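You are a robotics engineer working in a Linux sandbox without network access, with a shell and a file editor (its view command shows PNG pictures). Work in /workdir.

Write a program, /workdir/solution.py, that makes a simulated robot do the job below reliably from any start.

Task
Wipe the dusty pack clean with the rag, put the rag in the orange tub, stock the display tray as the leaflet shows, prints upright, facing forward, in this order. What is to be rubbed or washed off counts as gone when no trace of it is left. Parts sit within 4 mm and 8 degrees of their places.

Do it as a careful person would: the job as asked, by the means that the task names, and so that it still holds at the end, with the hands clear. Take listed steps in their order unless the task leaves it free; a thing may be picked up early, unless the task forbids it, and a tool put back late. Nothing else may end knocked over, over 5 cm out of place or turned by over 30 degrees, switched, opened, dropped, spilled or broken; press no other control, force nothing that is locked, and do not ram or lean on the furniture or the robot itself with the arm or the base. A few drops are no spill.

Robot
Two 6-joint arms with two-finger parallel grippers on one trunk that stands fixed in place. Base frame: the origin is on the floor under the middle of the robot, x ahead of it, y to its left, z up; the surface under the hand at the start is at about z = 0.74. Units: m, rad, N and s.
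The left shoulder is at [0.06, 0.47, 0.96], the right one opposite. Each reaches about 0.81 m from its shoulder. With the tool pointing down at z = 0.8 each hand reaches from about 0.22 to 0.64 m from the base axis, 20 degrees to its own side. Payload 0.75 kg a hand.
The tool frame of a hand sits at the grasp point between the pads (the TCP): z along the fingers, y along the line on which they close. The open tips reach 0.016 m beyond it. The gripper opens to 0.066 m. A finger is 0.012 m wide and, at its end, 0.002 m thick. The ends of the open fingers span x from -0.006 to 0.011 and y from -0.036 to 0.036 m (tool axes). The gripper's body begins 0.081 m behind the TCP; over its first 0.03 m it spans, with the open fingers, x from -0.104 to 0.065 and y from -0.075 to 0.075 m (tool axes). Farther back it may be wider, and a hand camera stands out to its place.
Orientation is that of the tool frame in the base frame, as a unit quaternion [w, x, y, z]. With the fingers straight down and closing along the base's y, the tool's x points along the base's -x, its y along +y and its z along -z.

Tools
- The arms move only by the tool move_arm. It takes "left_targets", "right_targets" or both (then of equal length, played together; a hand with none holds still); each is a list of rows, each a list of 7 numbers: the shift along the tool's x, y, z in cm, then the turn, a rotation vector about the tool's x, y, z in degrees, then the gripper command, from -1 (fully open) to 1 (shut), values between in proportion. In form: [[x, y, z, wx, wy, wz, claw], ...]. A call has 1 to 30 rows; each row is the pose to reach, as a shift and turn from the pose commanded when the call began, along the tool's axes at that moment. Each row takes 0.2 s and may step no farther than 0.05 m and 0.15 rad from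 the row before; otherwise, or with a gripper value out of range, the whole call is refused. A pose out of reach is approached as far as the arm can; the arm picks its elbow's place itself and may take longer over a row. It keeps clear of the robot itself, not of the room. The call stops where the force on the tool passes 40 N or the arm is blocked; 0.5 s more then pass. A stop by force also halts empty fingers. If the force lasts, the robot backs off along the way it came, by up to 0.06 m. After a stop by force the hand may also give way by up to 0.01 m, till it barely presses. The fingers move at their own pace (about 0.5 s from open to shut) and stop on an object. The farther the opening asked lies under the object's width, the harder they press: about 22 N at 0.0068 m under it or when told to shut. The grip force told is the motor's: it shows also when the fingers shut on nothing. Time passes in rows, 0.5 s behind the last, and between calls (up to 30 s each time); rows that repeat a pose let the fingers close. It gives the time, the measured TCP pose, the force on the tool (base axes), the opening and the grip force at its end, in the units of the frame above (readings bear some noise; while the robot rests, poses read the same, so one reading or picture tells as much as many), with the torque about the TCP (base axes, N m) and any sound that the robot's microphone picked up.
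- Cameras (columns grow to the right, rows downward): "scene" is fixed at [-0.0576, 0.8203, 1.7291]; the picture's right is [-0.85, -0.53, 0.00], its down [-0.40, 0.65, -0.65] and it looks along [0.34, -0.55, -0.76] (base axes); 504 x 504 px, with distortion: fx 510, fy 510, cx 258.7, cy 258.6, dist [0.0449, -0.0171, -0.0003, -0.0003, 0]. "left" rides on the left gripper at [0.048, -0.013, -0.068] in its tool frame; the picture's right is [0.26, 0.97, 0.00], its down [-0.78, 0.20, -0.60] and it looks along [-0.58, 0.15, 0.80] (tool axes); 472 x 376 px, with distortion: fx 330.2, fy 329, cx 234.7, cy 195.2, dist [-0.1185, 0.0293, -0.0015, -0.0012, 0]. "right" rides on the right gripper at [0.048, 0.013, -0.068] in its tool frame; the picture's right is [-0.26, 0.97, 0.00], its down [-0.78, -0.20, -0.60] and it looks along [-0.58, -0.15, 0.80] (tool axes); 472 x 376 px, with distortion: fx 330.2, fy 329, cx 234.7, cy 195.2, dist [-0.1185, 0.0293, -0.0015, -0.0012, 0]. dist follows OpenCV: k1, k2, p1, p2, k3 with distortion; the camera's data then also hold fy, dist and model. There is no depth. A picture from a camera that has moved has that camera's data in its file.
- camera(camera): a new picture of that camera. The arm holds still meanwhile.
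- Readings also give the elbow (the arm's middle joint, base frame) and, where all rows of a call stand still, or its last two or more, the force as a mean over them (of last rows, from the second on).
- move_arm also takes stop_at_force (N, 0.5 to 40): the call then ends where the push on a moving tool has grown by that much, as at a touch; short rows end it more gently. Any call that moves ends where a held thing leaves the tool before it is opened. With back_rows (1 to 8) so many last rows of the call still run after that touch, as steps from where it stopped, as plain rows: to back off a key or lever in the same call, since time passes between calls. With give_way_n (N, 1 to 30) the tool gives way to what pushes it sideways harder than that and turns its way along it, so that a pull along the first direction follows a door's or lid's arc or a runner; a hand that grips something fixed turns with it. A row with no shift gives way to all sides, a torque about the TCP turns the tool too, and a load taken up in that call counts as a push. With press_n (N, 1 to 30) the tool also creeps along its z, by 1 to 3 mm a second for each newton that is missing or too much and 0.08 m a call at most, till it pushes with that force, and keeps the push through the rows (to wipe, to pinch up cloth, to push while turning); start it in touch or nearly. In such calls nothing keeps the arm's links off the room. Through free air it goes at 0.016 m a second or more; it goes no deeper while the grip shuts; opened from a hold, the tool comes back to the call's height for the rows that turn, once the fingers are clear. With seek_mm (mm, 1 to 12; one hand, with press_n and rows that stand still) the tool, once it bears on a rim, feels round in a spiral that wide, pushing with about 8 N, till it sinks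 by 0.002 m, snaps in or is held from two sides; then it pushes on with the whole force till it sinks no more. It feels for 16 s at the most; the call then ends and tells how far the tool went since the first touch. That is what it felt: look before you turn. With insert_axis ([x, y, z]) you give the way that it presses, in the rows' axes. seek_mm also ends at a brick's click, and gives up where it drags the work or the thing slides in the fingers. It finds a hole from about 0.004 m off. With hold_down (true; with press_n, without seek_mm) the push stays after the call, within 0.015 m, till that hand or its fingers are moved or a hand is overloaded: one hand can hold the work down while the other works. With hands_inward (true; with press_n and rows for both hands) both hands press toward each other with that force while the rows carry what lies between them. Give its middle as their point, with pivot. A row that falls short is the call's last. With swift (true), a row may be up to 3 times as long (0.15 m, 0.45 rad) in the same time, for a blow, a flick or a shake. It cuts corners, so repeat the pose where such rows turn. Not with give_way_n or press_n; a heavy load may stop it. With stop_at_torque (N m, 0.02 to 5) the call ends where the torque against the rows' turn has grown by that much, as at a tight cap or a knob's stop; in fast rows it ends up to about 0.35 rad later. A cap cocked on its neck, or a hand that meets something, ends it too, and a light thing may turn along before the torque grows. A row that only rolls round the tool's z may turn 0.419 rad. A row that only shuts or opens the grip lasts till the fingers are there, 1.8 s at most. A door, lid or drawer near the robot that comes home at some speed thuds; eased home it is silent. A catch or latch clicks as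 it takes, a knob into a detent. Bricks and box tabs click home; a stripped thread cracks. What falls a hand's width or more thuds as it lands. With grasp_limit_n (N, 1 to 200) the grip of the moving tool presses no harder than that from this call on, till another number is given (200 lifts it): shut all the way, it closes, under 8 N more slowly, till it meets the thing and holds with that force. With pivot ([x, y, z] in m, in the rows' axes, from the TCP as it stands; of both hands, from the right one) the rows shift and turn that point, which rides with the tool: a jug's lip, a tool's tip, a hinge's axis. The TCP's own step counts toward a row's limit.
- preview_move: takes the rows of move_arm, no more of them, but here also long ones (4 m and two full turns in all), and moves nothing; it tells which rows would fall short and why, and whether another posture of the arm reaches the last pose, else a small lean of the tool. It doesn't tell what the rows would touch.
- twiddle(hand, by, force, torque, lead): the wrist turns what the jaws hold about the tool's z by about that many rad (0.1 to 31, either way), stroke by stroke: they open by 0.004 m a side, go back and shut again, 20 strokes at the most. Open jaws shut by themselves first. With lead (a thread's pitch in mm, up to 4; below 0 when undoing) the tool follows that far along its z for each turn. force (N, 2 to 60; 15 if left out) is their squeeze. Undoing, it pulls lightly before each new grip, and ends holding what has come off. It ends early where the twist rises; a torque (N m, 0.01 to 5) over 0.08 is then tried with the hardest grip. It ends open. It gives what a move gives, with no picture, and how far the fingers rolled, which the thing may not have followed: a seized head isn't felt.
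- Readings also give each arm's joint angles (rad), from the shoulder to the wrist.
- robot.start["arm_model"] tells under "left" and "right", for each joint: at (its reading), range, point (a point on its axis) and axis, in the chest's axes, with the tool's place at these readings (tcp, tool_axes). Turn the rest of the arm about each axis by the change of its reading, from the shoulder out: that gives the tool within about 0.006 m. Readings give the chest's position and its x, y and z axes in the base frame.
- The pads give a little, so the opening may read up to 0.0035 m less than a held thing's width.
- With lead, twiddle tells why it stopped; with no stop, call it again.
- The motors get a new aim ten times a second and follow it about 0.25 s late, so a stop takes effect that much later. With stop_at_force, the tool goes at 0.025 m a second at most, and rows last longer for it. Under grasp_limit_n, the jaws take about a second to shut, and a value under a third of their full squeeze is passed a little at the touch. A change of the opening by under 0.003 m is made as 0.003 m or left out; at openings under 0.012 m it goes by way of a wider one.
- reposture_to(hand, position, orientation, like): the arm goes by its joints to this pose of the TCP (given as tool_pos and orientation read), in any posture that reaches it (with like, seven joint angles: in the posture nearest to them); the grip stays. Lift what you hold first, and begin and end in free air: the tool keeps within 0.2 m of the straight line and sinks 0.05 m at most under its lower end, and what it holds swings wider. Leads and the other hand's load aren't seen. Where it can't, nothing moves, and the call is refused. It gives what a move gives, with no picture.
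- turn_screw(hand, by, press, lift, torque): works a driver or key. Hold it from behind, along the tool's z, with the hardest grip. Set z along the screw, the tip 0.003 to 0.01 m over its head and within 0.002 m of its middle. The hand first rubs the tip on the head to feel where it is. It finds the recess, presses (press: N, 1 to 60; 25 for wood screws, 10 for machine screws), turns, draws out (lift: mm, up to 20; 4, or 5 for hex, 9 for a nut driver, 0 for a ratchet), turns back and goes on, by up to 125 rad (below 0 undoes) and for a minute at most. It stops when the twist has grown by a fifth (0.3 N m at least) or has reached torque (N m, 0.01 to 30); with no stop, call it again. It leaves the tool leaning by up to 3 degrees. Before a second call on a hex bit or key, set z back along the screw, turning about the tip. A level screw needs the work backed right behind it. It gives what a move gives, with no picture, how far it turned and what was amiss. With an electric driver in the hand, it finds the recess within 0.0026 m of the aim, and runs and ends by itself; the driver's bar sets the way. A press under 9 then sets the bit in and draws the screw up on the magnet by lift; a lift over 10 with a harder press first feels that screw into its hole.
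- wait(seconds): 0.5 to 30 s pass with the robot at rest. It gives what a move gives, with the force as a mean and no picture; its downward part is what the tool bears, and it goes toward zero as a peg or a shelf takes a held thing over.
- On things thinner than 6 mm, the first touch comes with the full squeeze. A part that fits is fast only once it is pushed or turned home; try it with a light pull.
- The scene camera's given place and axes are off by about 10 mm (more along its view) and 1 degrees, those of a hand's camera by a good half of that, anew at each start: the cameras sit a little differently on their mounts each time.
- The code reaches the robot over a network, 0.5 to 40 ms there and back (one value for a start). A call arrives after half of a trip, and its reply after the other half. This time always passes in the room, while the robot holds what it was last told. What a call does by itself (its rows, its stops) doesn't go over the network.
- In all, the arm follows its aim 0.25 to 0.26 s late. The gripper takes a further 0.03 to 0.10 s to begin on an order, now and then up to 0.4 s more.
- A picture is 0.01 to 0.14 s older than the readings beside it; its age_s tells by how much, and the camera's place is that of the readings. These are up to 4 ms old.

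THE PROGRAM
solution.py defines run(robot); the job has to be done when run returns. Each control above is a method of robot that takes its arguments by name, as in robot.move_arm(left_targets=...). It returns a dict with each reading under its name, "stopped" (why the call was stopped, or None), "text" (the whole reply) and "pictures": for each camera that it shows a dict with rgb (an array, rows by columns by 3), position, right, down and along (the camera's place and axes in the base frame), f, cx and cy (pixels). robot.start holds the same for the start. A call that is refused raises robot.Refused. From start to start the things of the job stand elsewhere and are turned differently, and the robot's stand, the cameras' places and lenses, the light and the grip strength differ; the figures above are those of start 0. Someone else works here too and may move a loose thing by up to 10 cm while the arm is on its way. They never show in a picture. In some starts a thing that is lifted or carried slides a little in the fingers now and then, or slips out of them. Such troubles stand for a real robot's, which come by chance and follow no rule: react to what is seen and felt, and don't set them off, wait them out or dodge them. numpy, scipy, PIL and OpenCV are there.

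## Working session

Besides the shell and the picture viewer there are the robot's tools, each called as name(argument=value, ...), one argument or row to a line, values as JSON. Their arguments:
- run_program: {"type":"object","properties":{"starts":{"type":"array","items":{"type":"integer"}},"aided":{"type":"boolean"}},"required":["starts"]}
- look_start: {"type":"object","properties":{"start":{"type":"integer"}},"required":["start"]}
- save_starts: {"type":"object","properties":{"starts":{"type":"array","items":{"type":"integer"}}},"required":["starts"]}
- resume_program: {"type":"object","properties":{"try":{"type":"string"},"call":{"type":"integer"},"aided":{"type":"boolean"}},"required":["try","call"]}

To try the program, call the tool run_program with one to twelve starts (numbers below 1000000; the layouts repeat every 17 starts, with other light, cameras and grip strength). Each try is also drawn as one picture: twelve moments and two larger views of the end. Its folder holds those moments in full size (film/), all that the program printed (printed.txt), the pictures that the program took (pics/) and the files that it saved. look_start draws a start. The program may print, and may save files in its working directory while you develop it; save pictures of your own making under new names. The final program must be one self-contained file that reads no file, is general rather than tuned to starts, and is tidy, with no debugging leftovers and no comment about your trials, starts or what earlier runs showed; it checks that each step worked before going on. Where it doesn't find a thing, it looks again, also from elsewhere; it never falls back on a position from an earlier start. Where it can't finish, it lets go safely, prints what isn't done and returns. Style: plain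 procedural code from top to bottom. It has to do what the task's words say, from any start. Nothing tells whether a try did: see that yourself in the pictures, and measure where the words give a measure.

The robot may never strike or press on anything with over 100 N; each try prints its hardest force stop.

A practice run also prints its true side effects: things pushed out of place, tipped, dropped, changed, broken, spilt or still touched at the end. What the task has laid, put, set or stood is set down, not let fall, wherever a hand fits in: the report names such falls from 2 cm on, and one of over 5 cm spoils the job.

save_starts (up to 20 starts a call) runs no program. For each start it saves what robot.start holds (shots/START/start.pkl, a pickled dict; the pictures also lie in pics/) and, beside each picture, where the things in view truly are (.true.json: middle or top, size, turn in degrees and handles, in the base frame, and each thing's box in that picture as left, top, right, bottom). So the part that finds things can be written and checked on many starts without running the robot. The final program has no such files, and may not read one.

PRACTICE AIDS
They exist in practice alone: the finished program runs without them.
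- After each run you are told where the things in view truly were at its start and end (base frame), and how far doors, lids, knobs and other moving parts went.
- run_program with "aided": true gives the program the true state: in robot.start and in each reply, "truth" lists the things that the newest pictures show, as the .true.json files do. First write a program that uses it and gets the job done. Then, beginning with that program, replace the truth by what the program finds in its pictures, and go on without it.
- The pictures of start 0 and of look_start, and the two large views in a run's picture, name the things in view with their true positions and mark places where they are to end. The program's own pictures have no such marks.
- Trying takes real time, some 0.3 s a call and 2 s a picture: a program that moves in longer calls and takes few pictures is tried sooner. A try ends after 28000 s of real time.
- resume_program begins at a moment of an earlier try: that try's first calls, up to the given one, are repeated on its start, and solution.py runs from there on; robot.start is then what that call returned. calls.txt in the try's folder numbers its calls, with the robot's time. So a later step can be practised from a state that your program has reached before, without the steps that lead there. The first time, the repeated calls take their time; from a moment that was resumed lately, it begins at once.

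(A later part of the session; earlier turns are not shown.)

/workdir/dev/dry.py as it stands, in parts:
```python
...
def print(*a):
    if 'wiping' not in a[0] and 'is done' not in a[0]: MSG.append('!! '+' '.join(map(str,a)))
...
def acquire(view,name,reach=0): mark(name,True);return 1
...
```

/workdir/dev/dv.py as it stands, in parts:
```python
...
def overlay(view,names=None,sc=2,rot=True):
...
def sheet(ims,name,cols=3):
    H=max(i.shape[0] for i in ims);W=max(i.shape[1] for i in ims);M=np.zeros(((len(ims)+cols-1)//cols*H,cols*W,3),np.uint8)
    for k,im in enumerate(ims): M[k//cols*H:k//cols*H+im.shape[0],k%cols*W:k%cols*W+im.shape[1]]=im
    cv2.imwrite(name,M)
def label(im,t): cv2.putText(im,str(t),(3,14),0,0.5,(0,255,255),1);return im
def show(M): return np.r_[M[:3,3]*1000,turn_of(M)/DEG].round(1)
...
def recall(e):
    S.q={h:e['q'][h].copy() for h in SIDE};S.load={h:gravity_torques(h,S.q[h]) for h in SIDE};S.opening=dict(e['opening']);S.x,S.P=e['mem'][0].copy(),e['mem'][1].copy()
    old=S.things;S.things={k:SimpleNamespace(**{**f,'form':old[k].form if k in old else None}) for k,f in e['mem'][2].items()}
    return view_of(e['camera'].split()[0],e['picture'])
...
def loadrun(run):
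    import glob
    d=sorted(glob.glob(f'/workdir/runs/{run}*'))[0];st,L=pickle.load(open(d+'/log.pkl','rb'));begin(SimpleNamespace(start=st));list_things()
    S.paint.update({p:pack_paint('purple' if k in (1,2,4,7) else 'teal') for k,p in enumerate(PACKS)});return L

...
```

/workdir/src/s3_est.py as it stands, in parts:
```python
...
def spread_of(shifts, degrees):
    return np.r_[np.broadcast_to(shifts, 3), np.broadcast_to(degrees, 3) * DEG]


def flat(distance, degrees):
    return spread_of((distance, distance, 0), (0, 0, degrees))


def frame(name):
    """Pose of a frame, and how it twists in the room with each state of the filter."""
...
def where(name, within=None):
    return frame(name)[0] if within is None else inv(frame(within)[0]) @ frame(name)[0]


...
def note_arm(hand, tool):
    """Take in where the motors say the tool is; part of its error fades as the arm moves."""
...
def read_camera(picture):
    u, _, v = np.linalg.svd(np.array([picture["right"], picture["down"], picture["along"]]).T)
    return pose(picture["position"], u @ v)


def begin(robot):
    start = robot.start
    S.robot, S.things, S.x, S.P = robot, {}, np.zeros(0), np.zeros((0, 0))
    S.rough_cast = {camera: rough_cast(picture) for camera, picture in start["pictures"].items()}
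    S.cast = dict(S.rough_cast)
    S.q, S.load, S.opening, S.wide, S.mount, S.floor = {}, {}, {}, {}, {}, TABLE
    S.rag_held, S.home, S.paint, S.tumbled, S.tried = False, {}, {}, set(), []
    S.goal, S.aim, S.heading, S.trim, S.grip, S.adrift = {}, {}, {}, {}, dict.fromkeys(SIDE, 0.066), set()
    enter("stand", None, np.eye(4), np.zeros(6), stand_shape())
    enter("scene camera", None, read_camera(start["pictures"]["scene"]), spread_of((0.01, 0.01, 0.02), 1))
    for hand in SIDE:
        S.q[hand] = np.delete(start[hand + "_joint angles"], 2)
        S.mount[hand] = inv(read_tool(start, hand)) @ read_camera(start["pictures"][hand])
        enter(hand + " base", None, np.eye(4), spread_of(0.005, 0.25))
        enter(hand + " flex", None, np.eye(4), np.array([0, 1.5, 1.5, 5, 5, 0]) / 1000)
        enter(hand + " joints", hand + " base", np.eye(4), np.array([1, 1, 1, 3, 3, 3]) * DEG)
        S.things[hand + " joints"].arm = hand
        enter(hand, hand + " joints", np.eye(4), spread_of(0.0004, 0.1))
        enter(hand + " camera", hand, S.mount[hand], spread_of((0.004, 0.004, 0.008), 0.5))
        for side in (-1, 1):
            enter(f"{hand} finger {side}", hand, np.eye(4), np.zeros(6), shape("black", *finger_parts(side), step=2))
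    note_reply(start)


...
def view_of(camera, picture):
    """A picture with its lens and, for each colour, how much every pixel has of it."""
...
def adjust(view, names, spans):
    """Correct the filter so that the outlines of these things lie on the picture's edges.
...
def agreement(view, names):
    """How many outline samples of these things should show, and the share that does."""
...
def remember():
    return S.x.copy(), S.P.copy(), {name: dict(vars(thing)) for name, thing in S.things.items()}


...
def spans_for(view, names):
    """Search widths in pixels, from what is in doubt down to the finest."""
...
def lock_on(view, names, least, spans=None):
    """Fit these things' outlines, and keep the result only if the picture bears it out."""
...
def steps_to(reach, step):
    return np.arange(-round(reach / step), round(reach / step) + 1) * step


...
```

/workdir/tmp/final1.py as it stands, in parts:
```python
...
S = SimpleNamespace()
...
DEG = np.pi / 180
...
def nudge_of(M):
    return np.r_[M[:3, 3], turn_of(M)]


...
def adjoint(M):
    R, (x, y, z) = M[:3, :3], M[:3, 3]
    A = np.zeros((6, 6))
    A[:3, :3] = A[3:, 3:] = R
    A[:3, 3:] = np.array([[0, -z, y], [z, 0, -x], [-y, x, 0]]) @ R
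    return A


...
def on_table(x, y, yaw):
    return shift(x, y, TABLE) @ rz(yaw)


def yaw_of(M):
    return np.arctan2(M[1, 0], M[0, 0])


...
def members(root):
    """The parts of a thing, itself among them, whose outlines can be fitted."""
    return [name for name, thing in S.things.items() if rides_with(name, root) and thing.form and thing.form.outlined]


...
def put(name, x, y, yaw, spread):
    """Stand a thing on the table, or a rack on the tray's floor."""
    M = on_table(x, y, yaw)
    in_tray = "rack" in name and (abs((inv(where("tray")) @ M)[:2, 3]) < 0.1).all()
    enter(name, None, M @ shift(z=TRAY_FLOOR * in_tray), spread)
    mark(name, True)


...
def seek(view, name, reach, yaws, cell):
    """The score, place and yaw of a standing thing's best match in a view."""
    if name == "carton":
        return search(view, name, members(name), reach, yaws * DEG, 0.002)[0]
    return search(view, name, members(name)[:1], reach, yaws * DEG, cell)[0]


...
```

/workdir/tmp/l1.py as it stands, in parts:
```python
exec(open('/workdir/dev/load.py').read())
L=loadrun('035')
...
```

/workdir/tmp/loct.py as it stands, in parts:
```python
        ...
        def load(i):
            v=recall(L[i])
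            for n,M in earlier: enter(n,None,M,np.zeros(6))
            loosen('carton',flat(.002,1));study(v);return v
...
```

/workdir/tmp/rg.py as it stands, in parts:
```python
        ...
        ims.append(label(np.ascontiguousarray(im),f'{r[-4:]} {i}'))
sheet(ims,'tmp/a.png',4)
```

```bash
cd /workdir; cat src/s4_motion.py; cat dev/sub.py; cat mk.sh dry.sh
```

```text
# ---------------------------------------------------------------- room for the arms

def skin(x0, x1, y0, y1, z0, z1, gap=14):
    """Points on a box given in mm."""
    axes = [np.linspace(a, b, int(np.ceil((b - a) / gap)) + 1) for a, b in ((x0, x1), (y0, y1), (z0, z1))]
    grid = np.stack(np.meshgrid(*axes), -1).reshape(-1, 3)
    return grid[((grid == (x0, y0, z0)) | (grid == (x1, y1, z1))).any(1)] / 1000


BODY = {hand: np.vstack([skin(-20, 20, -75, 75, -112, -81), skin(-106, -50, -23, 23, -150, -108),
                         skin(30, 64, -13 * side - 12, -13 * side + 12, -88, -64),
                         skin(-32, 32, -28, 28, -215, -81, 20)]) for hand, side in SIDE.items()}
FINGER = np.array([(x, y, z) for z in (16, 8, 0, -10, -22, -36, -50, -66, -80) for t in [min(16 - z, 80) / 46]
                   for x in (-1.5 - 16 * t, 3.5 - 3 * t, 8.6 + 9.3 * t) for y in (4.3 * t, 1.6 + 20 * t)]) / 1000


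def true_tool(hand, q):
    M = chain(hand, q + joint_errors(hand, gravity_torques(hand, q)))[0]
    return where(hand + " base") @ M @ nudge(S.x[S.things[hand].at])


def angles_for(hand, M, near=None):
    """Motor angles that truly bring the tool to M, or None."""
    q = solve(hand, inv(where(hand + " base")) @ M @ inv(nudge(S.x[S.things[hand].at])), near)
    if q is not None:
        q = q - joint_errors(hand, gravity_torques(hand, q))
        if (q > LOWEST + 0.04).all() and (q < HIGHEST - 0.02).all() and 0.42 < q[2] < 2.85 and q[4] > 0.12:
            return q
    return None


def hand_points(hand, opening, load=True):
    """Points, in the tool's frame, on the hand and on what it holds."""
    points = [BODY[hand]] + [(FINGER + (0, opening / 2, 0)) * (1, side, 1) for side in (-1, 1)]
    for name in family(hand) if load else []:
        if name not in fingers(hand):
            points.append(apply(where(name, hand), S.things[name].form.skin))
    return np.vstack(points)


def obstacles(hand, skip=(), arms=True):
    """What stands in this hand's way: the things it does not hold, and the other arm."""
    things = [(inv(where(name)), S.things[name].form) for name in family_of_all()
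              if name not in (*skip, *fingers(OTHER[hand])) and not rides_with(name, hand)]
    return things, arm_points(OTHER[hand], S.q[OTHER[hand]], S.opening[OTHER[hand]]) if arms else None


def arm_points(hand, q, opening):
    """Points on a hand, and points along the middle of its arm's links."""
    joints = chain(hand, q)[1]
    return (apply(true_tool(hand, q), hand_points(hand, opening, False)),
            np.vstack([np.linspace(joints[0], joints[2], 9), np.linspace(joints[2], joints[4], 11)]))


def clearance(hand, q, points, around, close=0.0):
    """The least distance of the hand and forearm from the table and the obstacles.

    The ends of the fingers may come closer than the rest by that much."""
    things, other = around
    joints = chain(hand, q)[1]
    X = np.vstack([apply(true_tool(hand, q), points), np.linspace(joints[2], joints[4], 11)])
    thick = np.r_[-close * (points[:, 2] > -0.04), np.full(11, 0.04)]
    least = min((X[:, 2] - thick).min() - S.floor, cdist(X[:-11], np.linspace(joints[0], joints[2], 7)).min() - 0.05)
    for into, form in things:
        local = apply(into, X)
        near = norm(local - form.middle, axis=1) - thick < form.radius + min(least, 0.04)
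        if near.any():
            gaps = (form.solid[..., :3] @ local[near].T + form.solid[..., 3:]).max(1).min(0)
            least = min(least, (gaps - thick[near]).min())
    if other:
        least = min(least, (cdist(X, other[1]).min(1) - thick).min() - 0.04)
        if norm(X.mean(0) - other[0].mean(0)) < 0.5:
            least = min(least, (cdist(X, other[0]).min(1) - thick).min() - 0.003)
    return least


# ---------------------------------------------------------------- moving

SAG = np.array([0, 2.7, 3, 14, 11, 0]) / 1000
FRICTION = np.array([5, 3, 2.5, 2.3, 1.8, 5]) / 1000
LOADED_FRICTION = np.array([0, 1.2, 1.3, 0, 0, 0]) / 1000


def aim_for(hand, q):
    """The angles to command so that the soft joints come to rest at q."""
    load = gravity_torques(hand, q)
    return q - SAG * load + S.heading[hand] * (FRICTION + LOADED_FRICTION * abs(load)) + S.trim[hand]


def take_control(hand):
    """Command the pose the hand is in, so that the command is known."""
    S.goal[hand], S.heading[hand], S.trim[hand] = S.q[hand].copy(), np.zeros(6), np.zeros(6)
    aim = aim_for(hand, S.q[hand])
    S.aim[hand] = chain(hand, aim)[0]
    try:
        note_reply(S.robot.reposture_to(hand=hand, position=S.aim[hand][:3, 3].tolist(),
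                                        orientation=to_quaternion(S.aim[hand]), like=np.insert(aim, 2, 0).tolist()))
        S.adrift.discard(hand)
    except S.robot.Refused:
        S.adrift.add(hand)


def send(hand, aims, grips=None, **options):
    """Play tool poses as rows, cut to the size and number that a call takes."""
    rows, last = [], S.aim[hand]
    for aim, opening in zip(aims, grips or [S.grip[hand]] * len(aims)):
        d = nudge_of(inv(last) @ aim)
        count = int(max(norm(d[:3]) / 0.048, norm(d[3:]) / 0.14)) + 1
        rows += [(last @ nudge(d * (k + 1) / count), opening) for k in range(count)]
        last = aim
    while rows:
        targets = []
        while rows and len(targets) < 30:
            d = nudge_of(inv(S.aim[hand]) @ rows[0][0])
            if norm(d[3:]) > 2.8:
                break
            last, S.grip[hand] = rows.pop(0)
            targets.append([*(d[:3] * 100).tolist(), *(d[3:] / DEG).tolist(), 1 - S.grip[hand] / 0.033])
        reply = S.robot.move_arm(**{hand + "_targets": targets}, **options)
        S.aim[hand] = last
        note_reply(reply)
        if reply["stopped"] or "out of reach" in reply["text"]:
            take_control(hand)
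            if "left the tool" in reply["text"]:
                raise Dropped(hand)
            raise Trouble(f"the {hand} arm stopped: {reply['stopped'] or 'out of reach'}")
    if hand in S.adrift:
        take_control(hand)


def follow(hand, path, opening=None):
    """Run through motor angles, one set a row."""
    aims = []
    for q in path:
        step = q - S.goal[hand]
        S.heading[hand] = np.clip(S.heading[hand] + step / 0.0015, -1, 1)
        S.trim[hand] *= np.exp(-abs(step).sum() / 0.3)
        S.goal[hand] = q
        aims.append(chain(hand, aim_for(hand, q))[0])
    send(hand, aims, None if opening is None else [opening] * len(aims))


def set_grip(hand, opening):
    send(hand, [S.aim[hand]] * 2, [opening] * 2)


def pinch(hand, force):
    """Shut the fingers with at most that force; gives the opening they stop at."""
    S.wide[hand] = S.grip[hand]
    send(hand, [S.aim[hand]] * 2, [0] * 2, grasp_limit_n=force)
    return S.opening[hand]


def line(hand, goal, speed, start=None):
    """Motor angles along a straight line of the tool, or None where it leaves the reach."""
    q = S.goal[hand] if start is None else start
    A = true_tool(hand, q)
    d = nudge_of(inv(A) @ goal)
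    count = int(max(norm(d[:3]), 0.25 * norm(d[3:])) / (0.2 * speed)) + 1
    path = [q]
    for k in range(count):
        M = A @ nudge(d * (k + 1) / count)
        inward = unit(SHOULDER[hand] - apply(M, (0, 0, -HAND)))
        for short in (0, 0.001, 0.002, 0.004, 0.007):
            q = angles_for(hand, pose(short * inward) @ M, path[-1])
            if q is not None:
                break
        if q is None or abs(q - path[-1]).max() > 0.5:
            return None
        path.append(q)
    return path[1:]


def glide(hand, goals, speed=0.06, opening=None):
    """Move the tool in straight lines through true poses."""
    path = [S.goal[hand]]
    for goal in goals:
        part = line(hand, goal, speed, path[-1])
        if part is None:
            raise Trouble(f"the {hand} arm cannot reach that far")
        path += part
    follow(hand, path[1:], opening)


def settle(hand, goal, point=(0, 0, 0), within=0.0012, tries=4):
    """Correct the joints until a point that rides with the tool is where the goal puts it."""
    for k in range(tries + 1):
        miss = norm(apply(where(hand), point) - apply(goal, point))
        q = angles_for(hand, goal, S.goal[hand])
        if miss < within or k == tries or q is None:
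            return miss
        error = q - S.q[hand]
        reverse = (error * S.heading[hand] < 0) & (abs(error) > 0.002)
        S.heading[hand] = np.where(reverse, np.sign(error), S.heading[hand])
        S.trim[hand] += np.clip(np.where(reverse, 0.3, 0.7) * (S.goal[hand] - S.q[hand]), -0.015, 0.015)
        S.goal[hand] = q
        send(hand, [chain(hand, aim_for(hand, q))[0]])


def swing(corners):
    """Motor angles along straight lines in joint space, gentle at the ends of each."""
    path = []
    for a, b in zip(corners, corners[1:]):
        count = int(max(abs(b - a)[:3].max() / 0.055, abs(b - a)[3:].sum() / 0.12)) + 1
        path += [a + (b - a) * (k + 1) / count for k in range(count)]
    return path


def route(hand, q, opening=None, margin=0.02, detours=0):
    """A clear way to these motor angles: straight, over the things, or by one of so many random detours."""
    start = S.goal[hand]
    points = hand_points(hand, max(S.opening[hand], opening or 0))
    around = obstacles(hand)
    ends = [clearance(hand, end, points, around) - 0.002 for end in (start, q)]
    up, fold = np.array([0, -1, 0, 0, 1, 0]), np.array([0, -1, 0.8, 0, 0.2, 0])
    rises = [up * 0, up * 0.1, up * 0.2, fold * 0.3, up * 0.35, fold * 0.3 + up * 0.2, up * 0.5, fold * 0.6 + up * 0.3]
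    swerves = RANDOM.normal(size=(detours, 2, 6)) * np.linspace(0.1, 0.5, detours)[:, None, None] + fold * 0.15
    for rise in rises + list(swerves):
        lifted = np.clip(np.array([start, q]) + rise, LOWEST + (0.1, 0.1, 0.45, 0.1, 2, 0.1), HIGHEST - 0.1)
        path = swing([start, *lifted, q] if rise.any() else [start, q])
        for step in path:
            need = min(margin, ends[0] + 0.04 * abs(step - start).max(), ends[1] + 0.04 * abs(step - q).max())
            if clearance(hand, step, points, around) < need:
                break
        else:
            return path
    return None


def travel(hand, M, opening=None):
    q = angles_for(hand, M)
    for margin, detours in ((0.02, 0), (0.012, 0), (0.015, 150), (0.005, 150)) if q is not None else ():
        path = route(hand, q, opening, margin, detours)
        if path:
            return follow(hand, path, opening)
    raise Trouble(f"no clear way for the {hand} arm")


def resting(hand):
    return shift(0.33, 0.47 * SIDE[hand], 1.06) @ DOWN


def park(hand):
    if abs(where(hand) - resting(hand)).max() > 0.05:
        travel(hand, resting(hand))


def withdraw(hand):
    """Open an empty hand and take it out from among the things."""
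    if S.grip[hand] == 0:
        set_grip(hand, S.wide[hand])
    if clearance(hand, S.goal[hand], hand_points(hand, S.opening[hand]), obstacles(hand)) < 0.02:
        follow(hand, line(hand, where(hand) @ shift(z=-0.05), 0.06) or line(hand, shift(z=0.04) @ where(hand), 0.06) or [])
    park(hand)


def slant(azimuth, dip):
    """The direction with that bearing, that many degrees below the level."""
    return np.array([np.cos(azimuth) * np.cos(dip * DEG), np.sin(azimuth) * np.cos(dip * DEG), -np.sin(dip * DEG)])


def strain(q):
    """How awkward a posture is."""
    return (4 * max(0.9 - q[2], 0) + 2 * max(0.5 - q[4], 0) + 2 * max(q[4] - 1.9, 0)
            + max(abs(q[3]) - 1.0, 0) + 2 * max(abs(q[5]) - 2.4, 0))


def aim_camera(hand, target, distance, direction, opening=0.066):
    """Bring the hand's camera to see the target along that direction, clear of the fingers."""
    C = where(hand + " camera", hand)
    sight = C[:3, :3] @ unit(np.array([0, -0.2 if opening > 0.05 else -0.33, 1]))
    axis = np.cross(sight, direction)
    level = turn(unit(axis) * np.arctan2(norm(axis), sight @ direction))
    choices = []
    for roll in np.arange(0, 360, 15) * DEG:
        R = turn(direction * roll) @ level
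        q = angles_for(hand, pose(target - distance * direction - R @ C[:3, 3], R))
        if q is not None:
            choices.append((strain(q) + 0.25 * abs(q - S.goal[hand]).sum() + 2 * R[2, 2], tuple(q)))
    points, around = hand_points(hand, opening), obstacles(hand)
    for _, q in sorted(choices)[:8]:
        if clearance(hand, np.array(q), points, around) > 0.025:
            path = route(hand, np.array(q), opening)
            if path:
                follow(hand, path + path[-1:], opening if opening > 0.05 else None)
                return True
    return False

def sub(f,a,b,n=1):
    f='/workdir/'+f;s=open(f).read();assert a in s,(f,a);open(f,'w').write(s.replace(a,b) if n==0 else s.replace(a,b,n))
def block(f,start,end,new):
    f='/workdir/'+f;s=open(f).read();a=s.index(start);b=s.index(end,a+1) if end else len(s);open(f,'w').write(s[:a]+new+s[b:])
#!/bin/bash
# mk.sh [extra files]: build solution.py from src + extras
cd /workdir; cat src/s[1-9]*.py "$@" > solution.py
#!/bin/bash
cd /workdir; export OMP_NUM_THREADS=1
python dev/dry.py "list($1)[::2]" $2 > tmp/d0.txt 2>&1 &
python dev/dry.py "list($1)[1::2]" $2 > tmp/d1.txt 2>&1; wait; cat tmp/d0.txt tmp/d1.txt
```

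```bash
cd /workdir; ls runs/*/log.pkl | wc -l; ls runs/*/log.pkl | sed 's#runs/##; s#/log.pkl##' | tr '\n' ' '; df -h . | tail -1; cat > tmp/l3.py <<'E'
import glob
for _f in sorted(glob.glob('/workdir/src/s[1-9]*.py'))+['/workdir/dev/dv.py']: exec(compile(open(_f).read(),_f,'exec'))
def pin(name, within, M, spread):
    N, J = frame(name)
    J = adjoint(inv(N)) @ (J - frame(within)[1])
    S.x += S.P @ J.T @ inv(J @ S.P @ J.T + np.diag(spread ** 2)) @ nudge_of(inv(N) @ M)
for run in sys.argv[1:]:
    run=run.split('/')[-1]
    try: L=loadrun(run)
    except Exception as e: print(run,'noload');continue
    left=[i for i,e in enumerate(L[:40]) if e['camera']=='left camera' and e['tag'].startswith('look')]
    tr=[i for i in left if L[i]['tag']=='look<check' and L[i].get('locks') and L[i]['locks'][0][0]=='tray'][:3]
    if not left or len(tr)<3: print(run,'no');continue
    out=[]
    for mode in (0,1):
        recall(L[left[0]-1]);res=[]
        for k,i in enumerate(tr):
            p=L[i]['picture'];note_arm('left',read_camera(p)@inv(S.mount['left']));v=view_of('left',p)
            if mode and not k:
                sc,x,y,yaw=seek(v,'tray',0.1,yaw_of(where('tray'))/DEG+steps_to(12,3),0.003)
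                d=show(inv(where('tray'))@on_table(x,y,yaw))[[0,1,5]]
                pin('tray',v.camera,on_table(x,y,yaw),spread_of(0.003,1))
                res.append(round(lock_on(v,['tray'],100,[14,14,10,10,7,7,5,5,3,3,3])))
            else: res.append(round(lock_on(v,['tray'],50)))
        out.append(res)
    print(run,[L[i]['locks'][0][1] for i in tr],out,d,flush=True)
E
export OMP_NUM_THREADS=1; python3 tmp/l3.py runs/035*
```

```text
95
004_start1 005_start1 006_start1 007_start0 007_start5 007_start7 008_start1 009_start1 010_start1 011_start0 011_start11 012_start0 012_start11 013_start1 014_start1 015_start1 016_start1 017_start1 018_start1 019_start0 019_start5 020_start0 020_start1003 020_start1010 020_start5 020_start7 020_start9 021_start10 021_start11 021_start12 021_start13 021_start15 021_start16 021_start2 021_start22 021_start24 021_start26 021_start3 021_start4 022_start3001 022_start3002 022_start3004 022_start3005 022_start3009 022_start3010 022_start3011 022_start3012 023_start34 023_start38 023_start39 023_start41 023_start42 023_start43 023_start45 023_start47 023_start49 023_start50 024_start35 024_start36 024_start41 024_start42 024_start46 024_start56 024_start60 024_start62 026_start2006 026_start2008 026_start2009 026_start2010 026_start2011 026_start2013 026_start2014 026_start2015 026_start2017 026_start2019 026_start2021 026_start2022 027_start1020 027_start1027 027_start1029 027_start1031 027_start1042 027_start2008 027_start2013 027_start2019 027_start2021 028_start1004 028_start1009 028_start1015 028_start1016 028_start1067 028_start2019 033_start1067 033_start2019 035_start6009 /dev/vda        252G   12G   70G  15% /
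035_start6009 [0, 0, 0] [[154, 193, 147], [154, 194, 147]] [-0.4  3.  -6. ]
```

```bash
cd /workdir; export OMP_NUM_THREADS=1; (timeout 560 python3 tmp/l3.py runs/021* runs/022* runs/023* > tmp/d0.txt 2>&1 &) ; timeout 560 python3 tmp/l3.py runs/024* runs/026* runs/027_start1* runs/028* runs/033_start1067 > tmp/d1.txt 2>&1; sleep 20; cat tmp/d0.txt tmp/d1.txt
```

```text
021_start10 [170, 193, 218] [[170, 192, 217], [170, 193, 217]] [22.2 20.1  3. ]
021_start11 [145, 182, 217] [[144, 179, 214], [145, 179, 214]] [12.   5.9  0. ]
021_start12 [166, 191, 181] [[170, 189, 184], [170, 189, 184]] [ 2.5 -6.2  3. ]
021_start13 [171, 203, 183] [[173, 204, 184], [172, 204, 184]] [ 6.1 -8.9  3. ]
021_start15 [190, 182, 191] [[191, 183, 191], [191, 183, 191]] [-35.4 -11.2   3. ]
021_start16 [169, 188, 181] [[169, 189, 181], [169, 188, 182]] [24.1 -8.8  3. ]
021_start2 [0, 181, 212] [[174, 180, 218], [174, 180, 220]] [2.4 3.5 3. ]
021_start22 [171, 214, 198] [[172, 212, 200], [172, 212, 200]] [-11.5   4.4   0. ]
021_start24 [165, 192, 205] [[165, 187, 208], [165, 187, 208]] [ -2.9 -15.    3. ]
021_start26 no
021_start3 [0, 171, 0] [[178, 170, 196], [178, 170, 196]] [ 6.1 -8.9  3. ]
021_start4 [177, 184, 211] [[176, 202, 212], [176, 203, 209]] [-3.1  5.9 -3. ]
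022_start3001 [0, 183, 190] [[170, 182, 190], [168, 182, 190]] [12.2  8.7  0. ]
022_start3002 [0, 172, 0] [[204, 172, 215], [203, 172, 215]] [44.2 10.5  0. ]
022_start3004 [160, 200, 179] [[158, 197, 177], [158, 197, 177]] [ -4.  -11.7   3. ]
022_start3005 [0, 204, 192] [[179, 208, 193], [178, 207, 194]] [ 9. -9.  3.]
022_start3009 [167, 217, 185] [[168, 214, 185], [168, 214, 185]] [ 4.8 -9.7  3. ]
022_start3010 [166, 187, 183] [[165, 195, 187], [167, 196, 188]] [-12.6 -11.3   6. ]
022_start3011 [180, 186, 190] [[181, 185, 190], [182, 184, 190]] [8.9 1.5 6. ]
022_start3012 [167, 182, 183] [[165, 183, 183], [165, 183, 183]] [  9. -12.   3.]
023_start34 [165, 186, 196] [[167, 186, 196], [168, 187, 196]] [  0.3 -24.2   6. ]
023_start38 [190, 194, 212] [[192, 196, 211], [192, 196, 211]] [-3.1  9.  -3. ]
023_start39 [151, 205, 175] [[151, 202, 174], [150, 202, 174]] [-8.9  1.1 -3. ]
023_start41 [178, 185, 215] [[178, 182, 220], [178, 182, 220]] [-14.6 -15.4   3. ]
023_start42 [155, 191, 223] [[155, 185, 223], [155, 188, 222]] [ 2.6  3.4 -6. ]
023_start43 [182, 181, 189] [[178, 188, 189], [177, 188, 189]] [12.2  8.7  0. ]
023_start45 [152, 213, 225] [[152, 207, 224], [152, 207, 224]] [9.1 5.9 0. ]
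023_start47 [171, 200, 184] [[171, 201, 186], [171, 202, 185]] [ 9. -9.  3.]
023_start49 [0, 189, 188] [[164, 192, 182], [164, 192, 181]] [12.   0.2  0. ]
023_start50 [176, 195, 195] [[178, 194, 194], [178, 195, 194]] [33.   0.2  3. ]
024_start35 [0, 207, 185] [[179, 209, 185], [180, 207, 185]] [ -9.8 -11.4   6. ]
024_start36 [169, 182, 185] [[168, 182, 188], [168, 181, 188]] [ 10.3 -22.5   6. ]
024_start41 [182, 186, 214] [[181, 192, 215], [179, 192, 215]] [-14.7 -15.3   3. ]
024_start42 [160, 193, 220] [[160, 193, 220], [159, 192, 220]] [ 2.2  6.3 -6. ]
024_start46 [176, 183, 193] [[175, 186, 189], [177, 186, 190]] [6.2 2.4 0. ]
024_start56 [196, 217, 233] [[195, 215, 239], [195, 214, 239]] [-12.9  16.9  -3. ]
024_start60 [167, 188, 174] [[169, 189, 174], [168, 189, 174]] [ 6.3 11.8 -3. ]
024_start62 [157, 199, 167] [[157, 198, 166], [157, 197, 166]] [-0.  3.  3.]
026_start2006 [0, 202, 172] [[154, 202, 173], [155, 202, 173]] [  4.2 -15.6   6. ]
026_start2008 [190, 196, 190] [[190, 195, 191], [190, 195, 191]] [ 9.9 -4.4  6. ]
026_start2009 [178, 200, 190] [[177, 199, 192], [177, 200, 192]] [ 9.  -0.1  3. ]
026_start2010 [196, 218, 216] [[199, 220, 214], [199, 220, 214]] [ 3.  9. -3.]
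026_start2011 [174, 216, 198] [[172, 209, 197], [172, 209, 197]] [-18.9  -6.8  -3. ]
026_start2013 [178, 153, 193] [[181, 163, 196], [181, 163, 196]] [-20.3 -21.7   3. ]
026_start2014 [174, 190, 229] [[175, 185, 226], [175, 183, 226]] [-3.4  2.6 -6. ]
026_start2015 [171, 191, 178] [[170, 195, 179], [170, 195, 179]] [9.2 8.8 0. ]
026_start2017 [0, 206, 216] [[142, 208, 215], [141, 208, 216]] [3. 3. 3.]
026_start2019 [0, 208, 188] [[169, 206, 188], [169, 206, 188]] [  9.1 -14.9   3. ]
026_start2021 [0, 204, 188] [[200, 205, 184], [200, 204, 185]] [5.9 6.1 0. ]
026_start2022 [175, 219, 206] [[177, 221, 204], [177, 221, 205]] [30. -6.  3.]
027_start1020 [156, 196, 172] [[157, 195, 174], [155, 196, 174]] [  4.1 -15.6   6. ]
027_start1027 [167, 156, 197] [[164, 160, 193], [165, 160, 193]] [-17.7 -15.3   3. ]
027_start1029 [172, 197, 178] [[175, 198, 177], [175, 198, 177]] [ 6.3 11.8  0. ]
027_start1031 [176, 221, 206] [[176, 211, 205], [176, 211, 206]] [3. 6. 0.]
027_start1042 [164, 198, 192] [[164, 196, 197], [163, 196, 197]] [-6.   0.8 -3. ]
028_start1004 [171, 217, 179] [[169, 218, 181], [169, 218, 181]] [-10.2 -17.4   6. ]
028_start1009 [176, 206, 202] [[176, 208, 201], [176, 208, 201]] [ -2.7 -12.1   0. ]
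028_start1015 [169, 200, 187] [[169, 202, 188], [170, 203, 188]] [6.3 2.4 0. ]
028_start1016 [0, 0, 193] [[181, 173, 202], [181, 173, 204]] [  6.1 -11.9   3. ]
028_start1067 no
028_start2019 [0, 207, 192] [[171, 207, 191], [171, 206, 191]] [  9.1 -14.9   3. ]
033_start1067 [155, 211, 192] [[127, 173, 0], [0, 152, 0]] [ 6. -9.  0.]
```

```bash
cd /workdir; grep -n "def tub_shape" -A12 src/s2_shapes.py; grep -n "^def shape" -A32 src/s2_shapes.py src/s1_geom.py | head -60; grep -h -A12 '"orange tub"\|"tub"' shots/500[0-5]/pics/*scene.true.json 2>/dev/null | tr -d ' \n' | head -c 1200; ls shots/5000 shots/5000/pics
```

```text
87:def tub_shape():
88-    body = rounded(73, 73, 14, 0) + rounded(77.5, 77.5, 17.7, 5) + rounded(79.2, 79.2, 17.7, 37)
89-    return shape("orange", [body], solid=walls(79, 79, 3, 37))
90-
91-
92-def pack_shape():
93-    """A pillow pack, known by the stripes on its two crinkled seals and the band across its front."""
94-    stripes = (  # y and z of each stripe's middle, and the slopes of its y along x and z
95-        (-0.8, 58.3, -0.22, -0.17), (-0.7, 59.8, 0.14, -0.05), (0.3, 60.0, 0.06, 0.14),
96-        (2.0, 58.7, 0.01, 0.11), (1.1, 58.9, -0.1, 0.06), (-0.3, 58.6, -0.05, -0.13),
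97-        (-1.3, -58.1, -0.03, 0.18), (-0.9, -58.7, -0.06, 0.02), (-0.5, -58.4, 0.09, -0.02),
98-        (-0.7, -58.7, -0.07, 0.01), (0.3, -59.2, -0.01, 0.05), (-0.6, -59.2, -0.1, -0.06))
99-    corners = [(dx - 0.564 * dz, dy, dz) for dx in (-3.9, 3.9) for dy in (-0.3, 0.3) for dz in (-3.9, 3.9)]
src/s2_shapes.py:19:def shape(colour, outlined, plain=(), step=4.0, **traits):
src/s2_shapes.py-20-    """A shape whose outlined parts have that colour; plain parts only hide and block.
src/s2_shapes.py-21-
src/s2_shapes.py-22-    A search looks for the sought parts: strict is what a gap in their colour costs, apart what
src/s2_shapes.py-23-    that colour round them costs. The arms keep clear of the solid parts; the hiding parts hide other things.
src/s2_shapes.py-24-    What is printed does not show edge on."""
src/s2_shapes.py-25-    traits = {"sought": outlined, "strict": 1.0, "apart": 1.0, "printed": False, "slack": 0.0005,
src/s2_shapes.py-26-              "solid": [*outlined, *plain], "hiding": [*outlined, *plain], **traits}
src/s2_shapes.py-27-    outlined, plain, sought, solid, hiding = (
src/s2_shapes.py-28-        [np.array(part, float) / 1000 for part in parts]
src/s2_shapes.py-29-        for parts in (outlined, plain, traits.pop("sought"), traits.pop("solid"), traits.pop("hiding")))
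src/s2_shapes.py-30-    points, along, face1, face2 = edge_samples(outlined, step / 1000)
src/s2_shapes.py-31-    corners = np.vstack(solid)
src/s2_shapes.py-32-    middle = (corners.min(0) + corners.max(0)) / 2
src/s2_shapes.py-33-    return SimpleNamespace(colour=colour, outlined=outlined, planes=planes_of(outlined + plain), sought=sought,
src/s2_shapes.py-34-                           points=points, along=along, face1=face1, face2=face2, solid=planes_of(solid),
src/s2_shapes.py-35-                           hiding=planes_of(hiding), middle=middle, radius=norm(corners - middle, axis=1).max(),
src/s2_shapes.py-36-                           skin=np.vstack([corners, edge_samples(solid, 0.015)[0]]), **traits)
src/s2_shapes.py-37-
src/s2_shapes.py-38-
src/s2_shapes.py-39-def edge_samples(parts, step):
src/s2_shapes.py-40-    """Points along the parts' edges, with each edge's direction and the normals of its two faces."""
src/s2_shapes.py-41-    samples = []
src/s2_shapes.py-42-    for corners in parts:
src/s2_shapes.py-43-        hull = ConvexHull(corners)
src/s2_shapes.py-44-        for face, (triangle, neighbours) in enumerate(zip(hull.simplices, hull.neighbors)):
src/s2_shapes.py-45-            for k, other in enumerate(neighbours):
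src/s2_shapes.py-46-                n1, n2 = hull.equations[face, :3], hull.equations[other, :3]
src/s2_shapes.py-47-                a, b = corners[triangle[k - 1]], corners[triangle[k - 2]]
src/s2_shapes.py-48-                count = round(norm(b - a) / step)
src/s2_shapes.py-49-                if other > face and n1 @ n2 < 0.9999:
src/s2_shapes.py-50-                    samples += [(a + (b - a) * (i + 0.5) / count, unit(b - a), n1, n2) for i in range(count)]
src/s2_shapes.py-51-    return np.reshape(samples, (-1, 4, 3)).transpose(1, 0, 2)
{"time_s":0.0,"things":[{"name":"rag","centre":[0.282,0.162,0.752],"corners":[[0.368,0.216,0.747],[0.238,0.219,0.743],[0.225,0.072,0.743],[0.253,0.072,0.748]],"top_z":0.772,"own_corners":[[0.368,0.216,0.747],[0.309,0.159,0.743],[0.225,0.072,0.743],[0.238,0.219,0.743]],"lies_open":0.5,"box":[166,319,260,370]},{"name":"dustypack","centre":[0.456,0.17,0.804],"size":[0.086,0.124,0.019],"yaw":-91.0,"tilt":75,"foot_top_z":[0.742,0.867],"box":[135,240,179,288]},{"name":"tub","top":[0.306,0.318,0.744],"size":[0.154,0.154],"yaw":-86.0},{"name":"displaytray","centre":[0.444,-0.036,0.767],"size":[0.243,0.234,0.055],"yaw":-98.0,"tilt":0,"foot_top_z":[0.74,0.795],"box":[177,189,312,290]},{"name":"purplerack","centre":[0.551,-0.494,0.767],"size":[0.096,0.171,0.055],"yaw":-155.0,"tilt":0,"foot_top_z":[0.74,0.795],"box":[338,97,398,165]},{"name":"newsweetcrackerpack","centre":[0.494,0.27,0.804],"size":[0.086,0.124,0.019],"yaw":-91.0,"tilt":75,"foot_top_z":[0.742,0.867],"box":[83,250,131,298]},{"name":"newsweetcrackerpack","centre":[0.53,0.27,0.804],"size":[0.086,0.124,0.019],"yaw":-91.0,"tilt":75,"foot_top_z":[0.742,0.867],"box":[76,239,123,287]},{"name":"newsweetcrackerpack","centre":[0.564,0.169shots/5000:
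pics
start.pkl

shots/5000/pics:
000_left.json
000_left.png
000_left.true.json
000_right.json
000_right.png
000_right.true.json
000_scene.json
000_scene.png
000_scene.true.json
```

```bash
cd /workdir; python3 - <<'E'
import json,glob,collections
c=collections.Counter()
for f in glob.glob('shots/*/pics/000_scene.true.json'):
    for t in json.load(open(f))['things']:
        if t['name']=='tub': c[(tuple(t['size']),t['top'][2])]+=1
print(c)
E
cat > tmp/l4.py <<'E'
import glob
for _f in sorted(glob.glob('/workdir/src/s[1-9]*.py'))+['/workdir/dev/dv.py']: exec(compile(open(_f).read(),_f,'exec'))
ims=[]
def get(L,i):
    p=L[i]['picture'];note_arm('left',read_camera(p)@inv(S.mount['left']));return view_of('left',p)
for run in sys.argv[1:]:
    run=run.split('/')[-1];L=loadrun(run)
    left=[i for i,e in enumerate(L[:40]) if e['camera']=='left camera' and e['tag'].startswith('look')]
    tr=[i for i in left if L[i]['tag']=='look<check' and L[i].get('locks') and L[i]['locks'][0][0]=='tray'][:3]
    tub=[i for i in left if L[i].get('locks') and L[i]['locks'][0][0]=='tub']
    car=[i for i in left if L[i].get('locks') and L[i]['locks'][0][0]=='pack 0'][:2]
    view_of('left',S.robot.start['pictures']['left']);recall(L[0]);recall(L[tub[0]]);T=where('tub');recall(L[car[0]]);C=where('carton')
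    recall(L[left[0]-1]);res=[]
    for i in tr: res.append(round(lock_on(get(L,i),['tray'],50)))
    put('tub',*T[:2,3],yaw_of(T),flat(.04,20))
    for k,i in enumerate(tub[:2]):
        v=get(L,i)
        if not k: res.append(round(acquire(v,'tub')))
        else:
            m=remember();s=adjust(v,['tub'],spans_for(v,['tub']));res.append(f's{s:.0f}')
        res.append('%d/%.2f'%agreement(v,['tub']));ims.append(label(overlay(v,['tub','tray'],1),run))
    put('carton',*C[:2,3],yaw_of(C),flat(.04,20))
    for k,i in enumerate(car):
        v=get(L,i);res.append(round(acquire(v,'carton') if not k else lock_on(v,members('carton'),30)))
    for i in tr:
        v=get(L,i);res.append('s%.0f'%adjust(v,['tray'],spans_for(v,['tray'])))
    print(run,res,[L[i]['locks'][0][1] for i in tub[:2]+car],flush=True)
sheet(ims[:12],'tmp/a.png',4)
E
export OMP_NUM_THREADS=1; python3 tmp/l4.py 035 028_start1016 022_start3002 021_start3 026_start2019 033_start1067 026_start2010 023_start50
```

```text
Counter({((0.154, 0.154), 0.744): 80})
035 [154, 193, 147, 91, '154/0.84', 's14', '163/0.98', 373, 443, 's1', 's2', 's1'] [148, 129, 479, 442]Traceback (most recent call last):
  File "/workdir/tmp/l4.py", line 12, in <module>
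    view_of('left',S.robot.start['pictures']['left']);recall(L[0]);recall(L[tub[0]]);T=where('tub');recall(L[car[0]]);C=where('carton')
                                                                                                             ~~~^^^
IndexError: list index out of range
```

View /workdir/tmp/a.png

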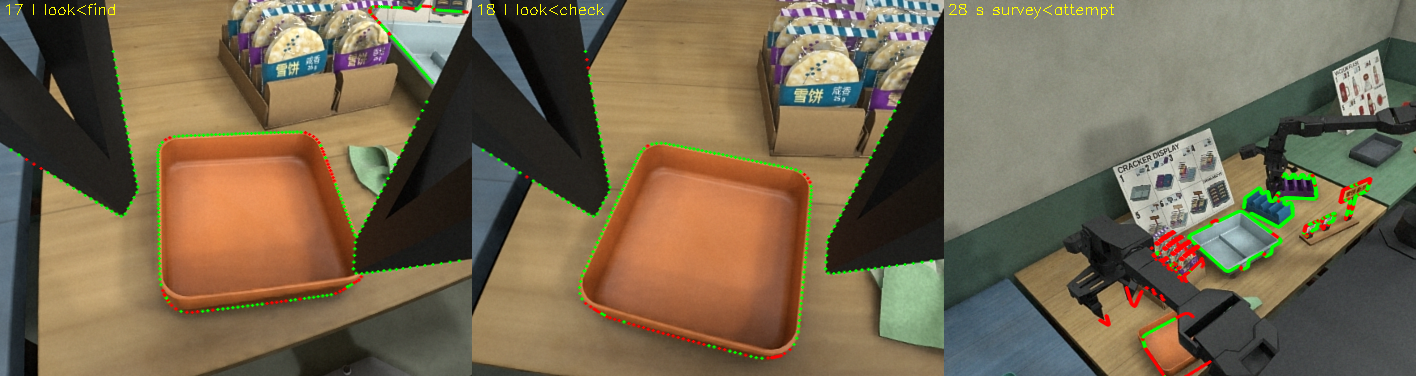

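```bash
cd /workdir; sed -i "s/L\[i\]\['locks'\]\[0\]\[0\]=='pack 0'\]/L[i]['locks'][0][0] in ('pack 0','carton')]/" tmp/l4.py; rm tmp/a.png; export OMP_NUM_THREADS=1; python3 tmp/l4.py 035 028_start1016 022_start3002 021_start3 026_start2019 033_start1067 026_start2010 023_start50
```

```text
035 [154, 193, 147, 91, '154/0.84', 's14', '163/0.98', 373, 443, 's1', 's2', 's1'] [148, 129, 479, 442]
028_start1016 [181, 173, 202, 100, '140/0.89', 's4', '155/0.82', 316, 435, 's0', 's2', 's1'] [133, 134, 433, 436]
022_start3002 [204, 172, 215, 97, '154/0.86', 's17', '139/0.95', 311, 410, 's1', 's2', 's4'] [145, 146, 441, 415]
021_start3 [178, 170, 196, 117, '145/0.93', 's3', '155/0.92', 371, 430, 's0', 's1', 's2'] [143, 143, 466, 433]
026_start2019 [169, 206, 188, 99, '154/0.86', 's13', '154/0.99', 394, 451, 's1', 's1', 's1'] [138, 144, 477, 451]
033_start1067 [127, 173, 0, 97, '109/0.96', 's6', '159/0.91', 290, 0, 's3', 's5', 's24'] [110, 149, 435, 418]
026_start2010 [199, 220, 214, 134, '134/1.00', 's5', '163/0.99', 370, 446, 's1', 's2', 's3'] [122, 160, 473, 450]
023_start50 [178, 194, 194, 101, '139/0.90', 's2', '156/0.81', 378, 425, 's1', 's2', 's0'] [130, 144, 474, 430]
```

View /workdir/tmp/a.png

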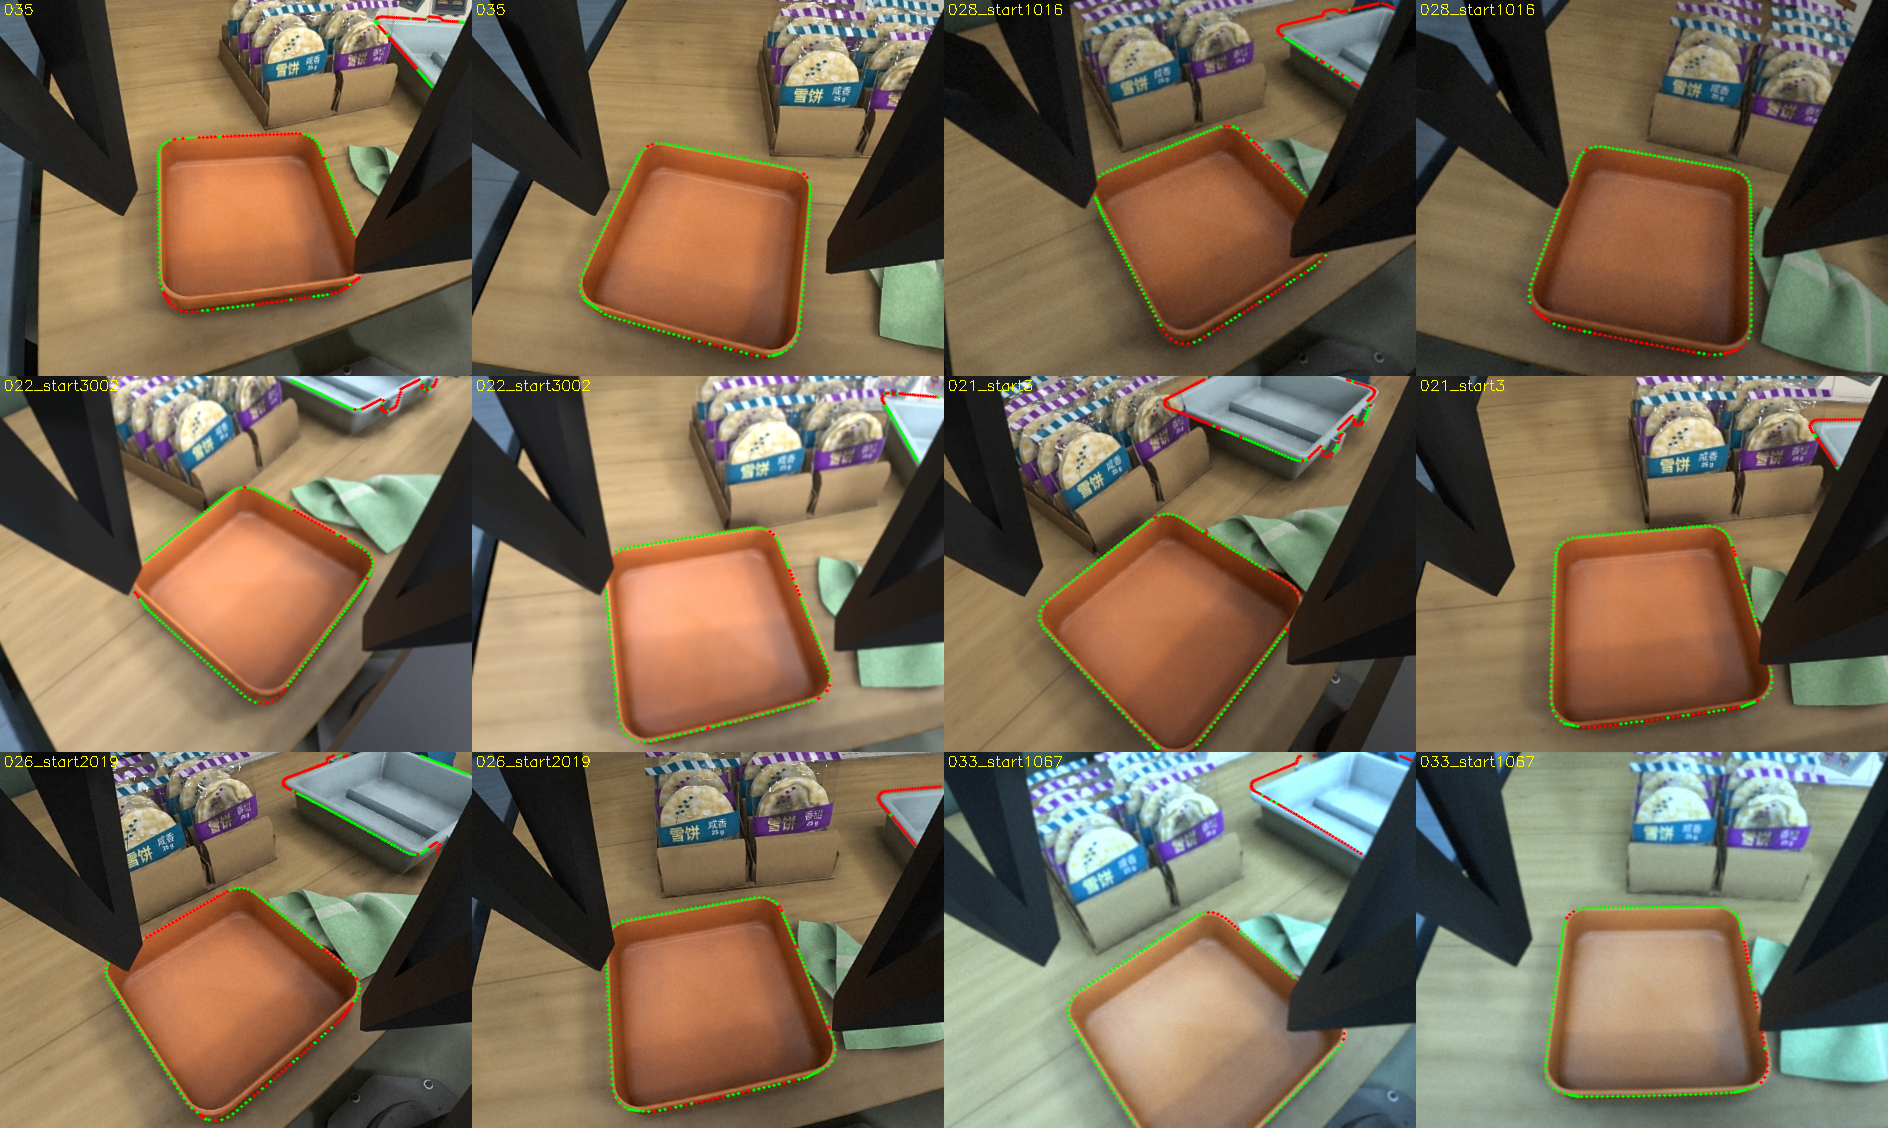

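```bash
cd /workdir; cat > tmp/l5.py <<'E'
exec(open('/workdir/dev/load.py').read())
ims=[]
def get(L,i):
    p=L[i]['picture'];note_arm('left',read_camera(p)@inv(S.mount['left']));return view_of('left',p)
L=loadrun('033_start1067')
left=[i for i,e in enumerate(L[:40]) if e['camera']=='left camera' and e['tag'].startswith('look')]
tr=[i for i in left if L[i]['tag']=='look<check' and L[i].get('locks') and L[i]['locks'][0][0]=='tray'][:3]
print(S.rough_cast)
for i in range(tr[-1]+1):
    recall(L[i]);print(i,L[i]['camera'],L[i]['tag'],np.array(S.cast[L[i]['camera'].split()[0]]),L[i].get('locks'))
for i in tr:
    v=recall(L[i]);ims.append(overlay(v,['tray'],1))
S.cast=dict(S.rough_cast);recall(L[0]);recall(L[left[0]-1])
for i in tr:
    v=get(L,i);print(np.array(S.cast['left']),adjust(v,['tray'],spans_for(v,['tray'])),agreement(v,['tray']));ims.append(overlay(v,['tray'],1))
for i in tr: ims.append(cv2.cvtColor((get(L,i).colours['grey'][::-1,::-1]*255).astype(np.uint8),cv2.COLOR_GRAY2BGR))
sheet(ims,'tmp/a.png',3)
E
python3 tmp/l5.py
```

```text
{'scene': array([ 0.14, -0.02]), 'right': array([-0.02, -0.  ]), 'left': array([0.44, 0.06])}
0 left camera calibrate<attempt [0.44 0.05] None
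1 right camera calibrate<attempt [ 0.08 -0.01] None
2 scene camera find<survey [ 0.09 -0.01] None
3 right camera look<find [ 0.06 -0.  ] [('tray', 158), ('tray', 0), ('tray', 123), ('tray', 0)]
4 right camera look<check [0.04 0.  ] [('tray', 174)]
5 scene camera find<survey [ 0.09 -0.01] None
6 right camera look<find [ 0.05 -0.  ] [('blue rack', 162), ('blue rack', 187), ('tray', 0)]
7 right camera look<tell_front [ 0.06 -0.  ] None
8 right camera look<check [ 0.06 -0.01] [('blue rack', 198), ('tray', 105)]
9 scene camera find<survey [ 0.09 -0.01] None
10 right camera look<find [ 0.04 -0.  ] [('purple rack', 187), ('purple rack', 142), ('tray', 0), ('blue rack', 56)]
11 right camera look<tell_front [0.05 0.  ] None
12 right camera look<check [0.04 0.  ] [('purple rack', 165), ('tray', 0), ('blue rack', 130)]
13 right camera look<find [ 0.07 -0.01] None
14 right camera look<find [ 0.06 -0.01] [('block', 211), ('tray', 111), ('blue rack', 224), ('purple rack', 99)]
15 right camera look<check [ 0.06 -0.01] [('block', 201), ('tray', 165), ('blue rack', 169), ('purple rack', 0)]
16 scene camera find<survey [ 0.09 -0.01] None
17 left camera look<find [0.43 0.04] [('tub', 110), ('tray', 86), ('blue rack', 0), ('purple rack', 0), ('block', 0)]
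18 left camera look<check [0.45 0.04] [('tub', 149), ('tray', 0), ('blue rack', 0), ('purple rack', 0), ('block', 0)]
19 left camera look<check [0.44 0.05] [('tray', 155), ('blue rack', 147), ('purple rack', 144), ('block', 0), ('tub', 0)]
20 left camera look<check [0.44 0.05] [('tray', 211), ('blue rack', 115), ('purple rack', 142), ('block', 190), ('tub', 0)]
21 left camera look<check [0.43 0.05] [('tray', 192), ('blue rack', 130), ('purple rack', 229), ('block', 0), ('tub', 0)]
[0.44 0.05] 4.697071713387201 (183, np.float64(0.6939890710382514))
[0.44 0.05] 19.955878590934535 (225, np.float64(0.7688888888888888))
[0.43 0.05] 40.929112743758694 (199, np.float64(0.7185929648241206))
```

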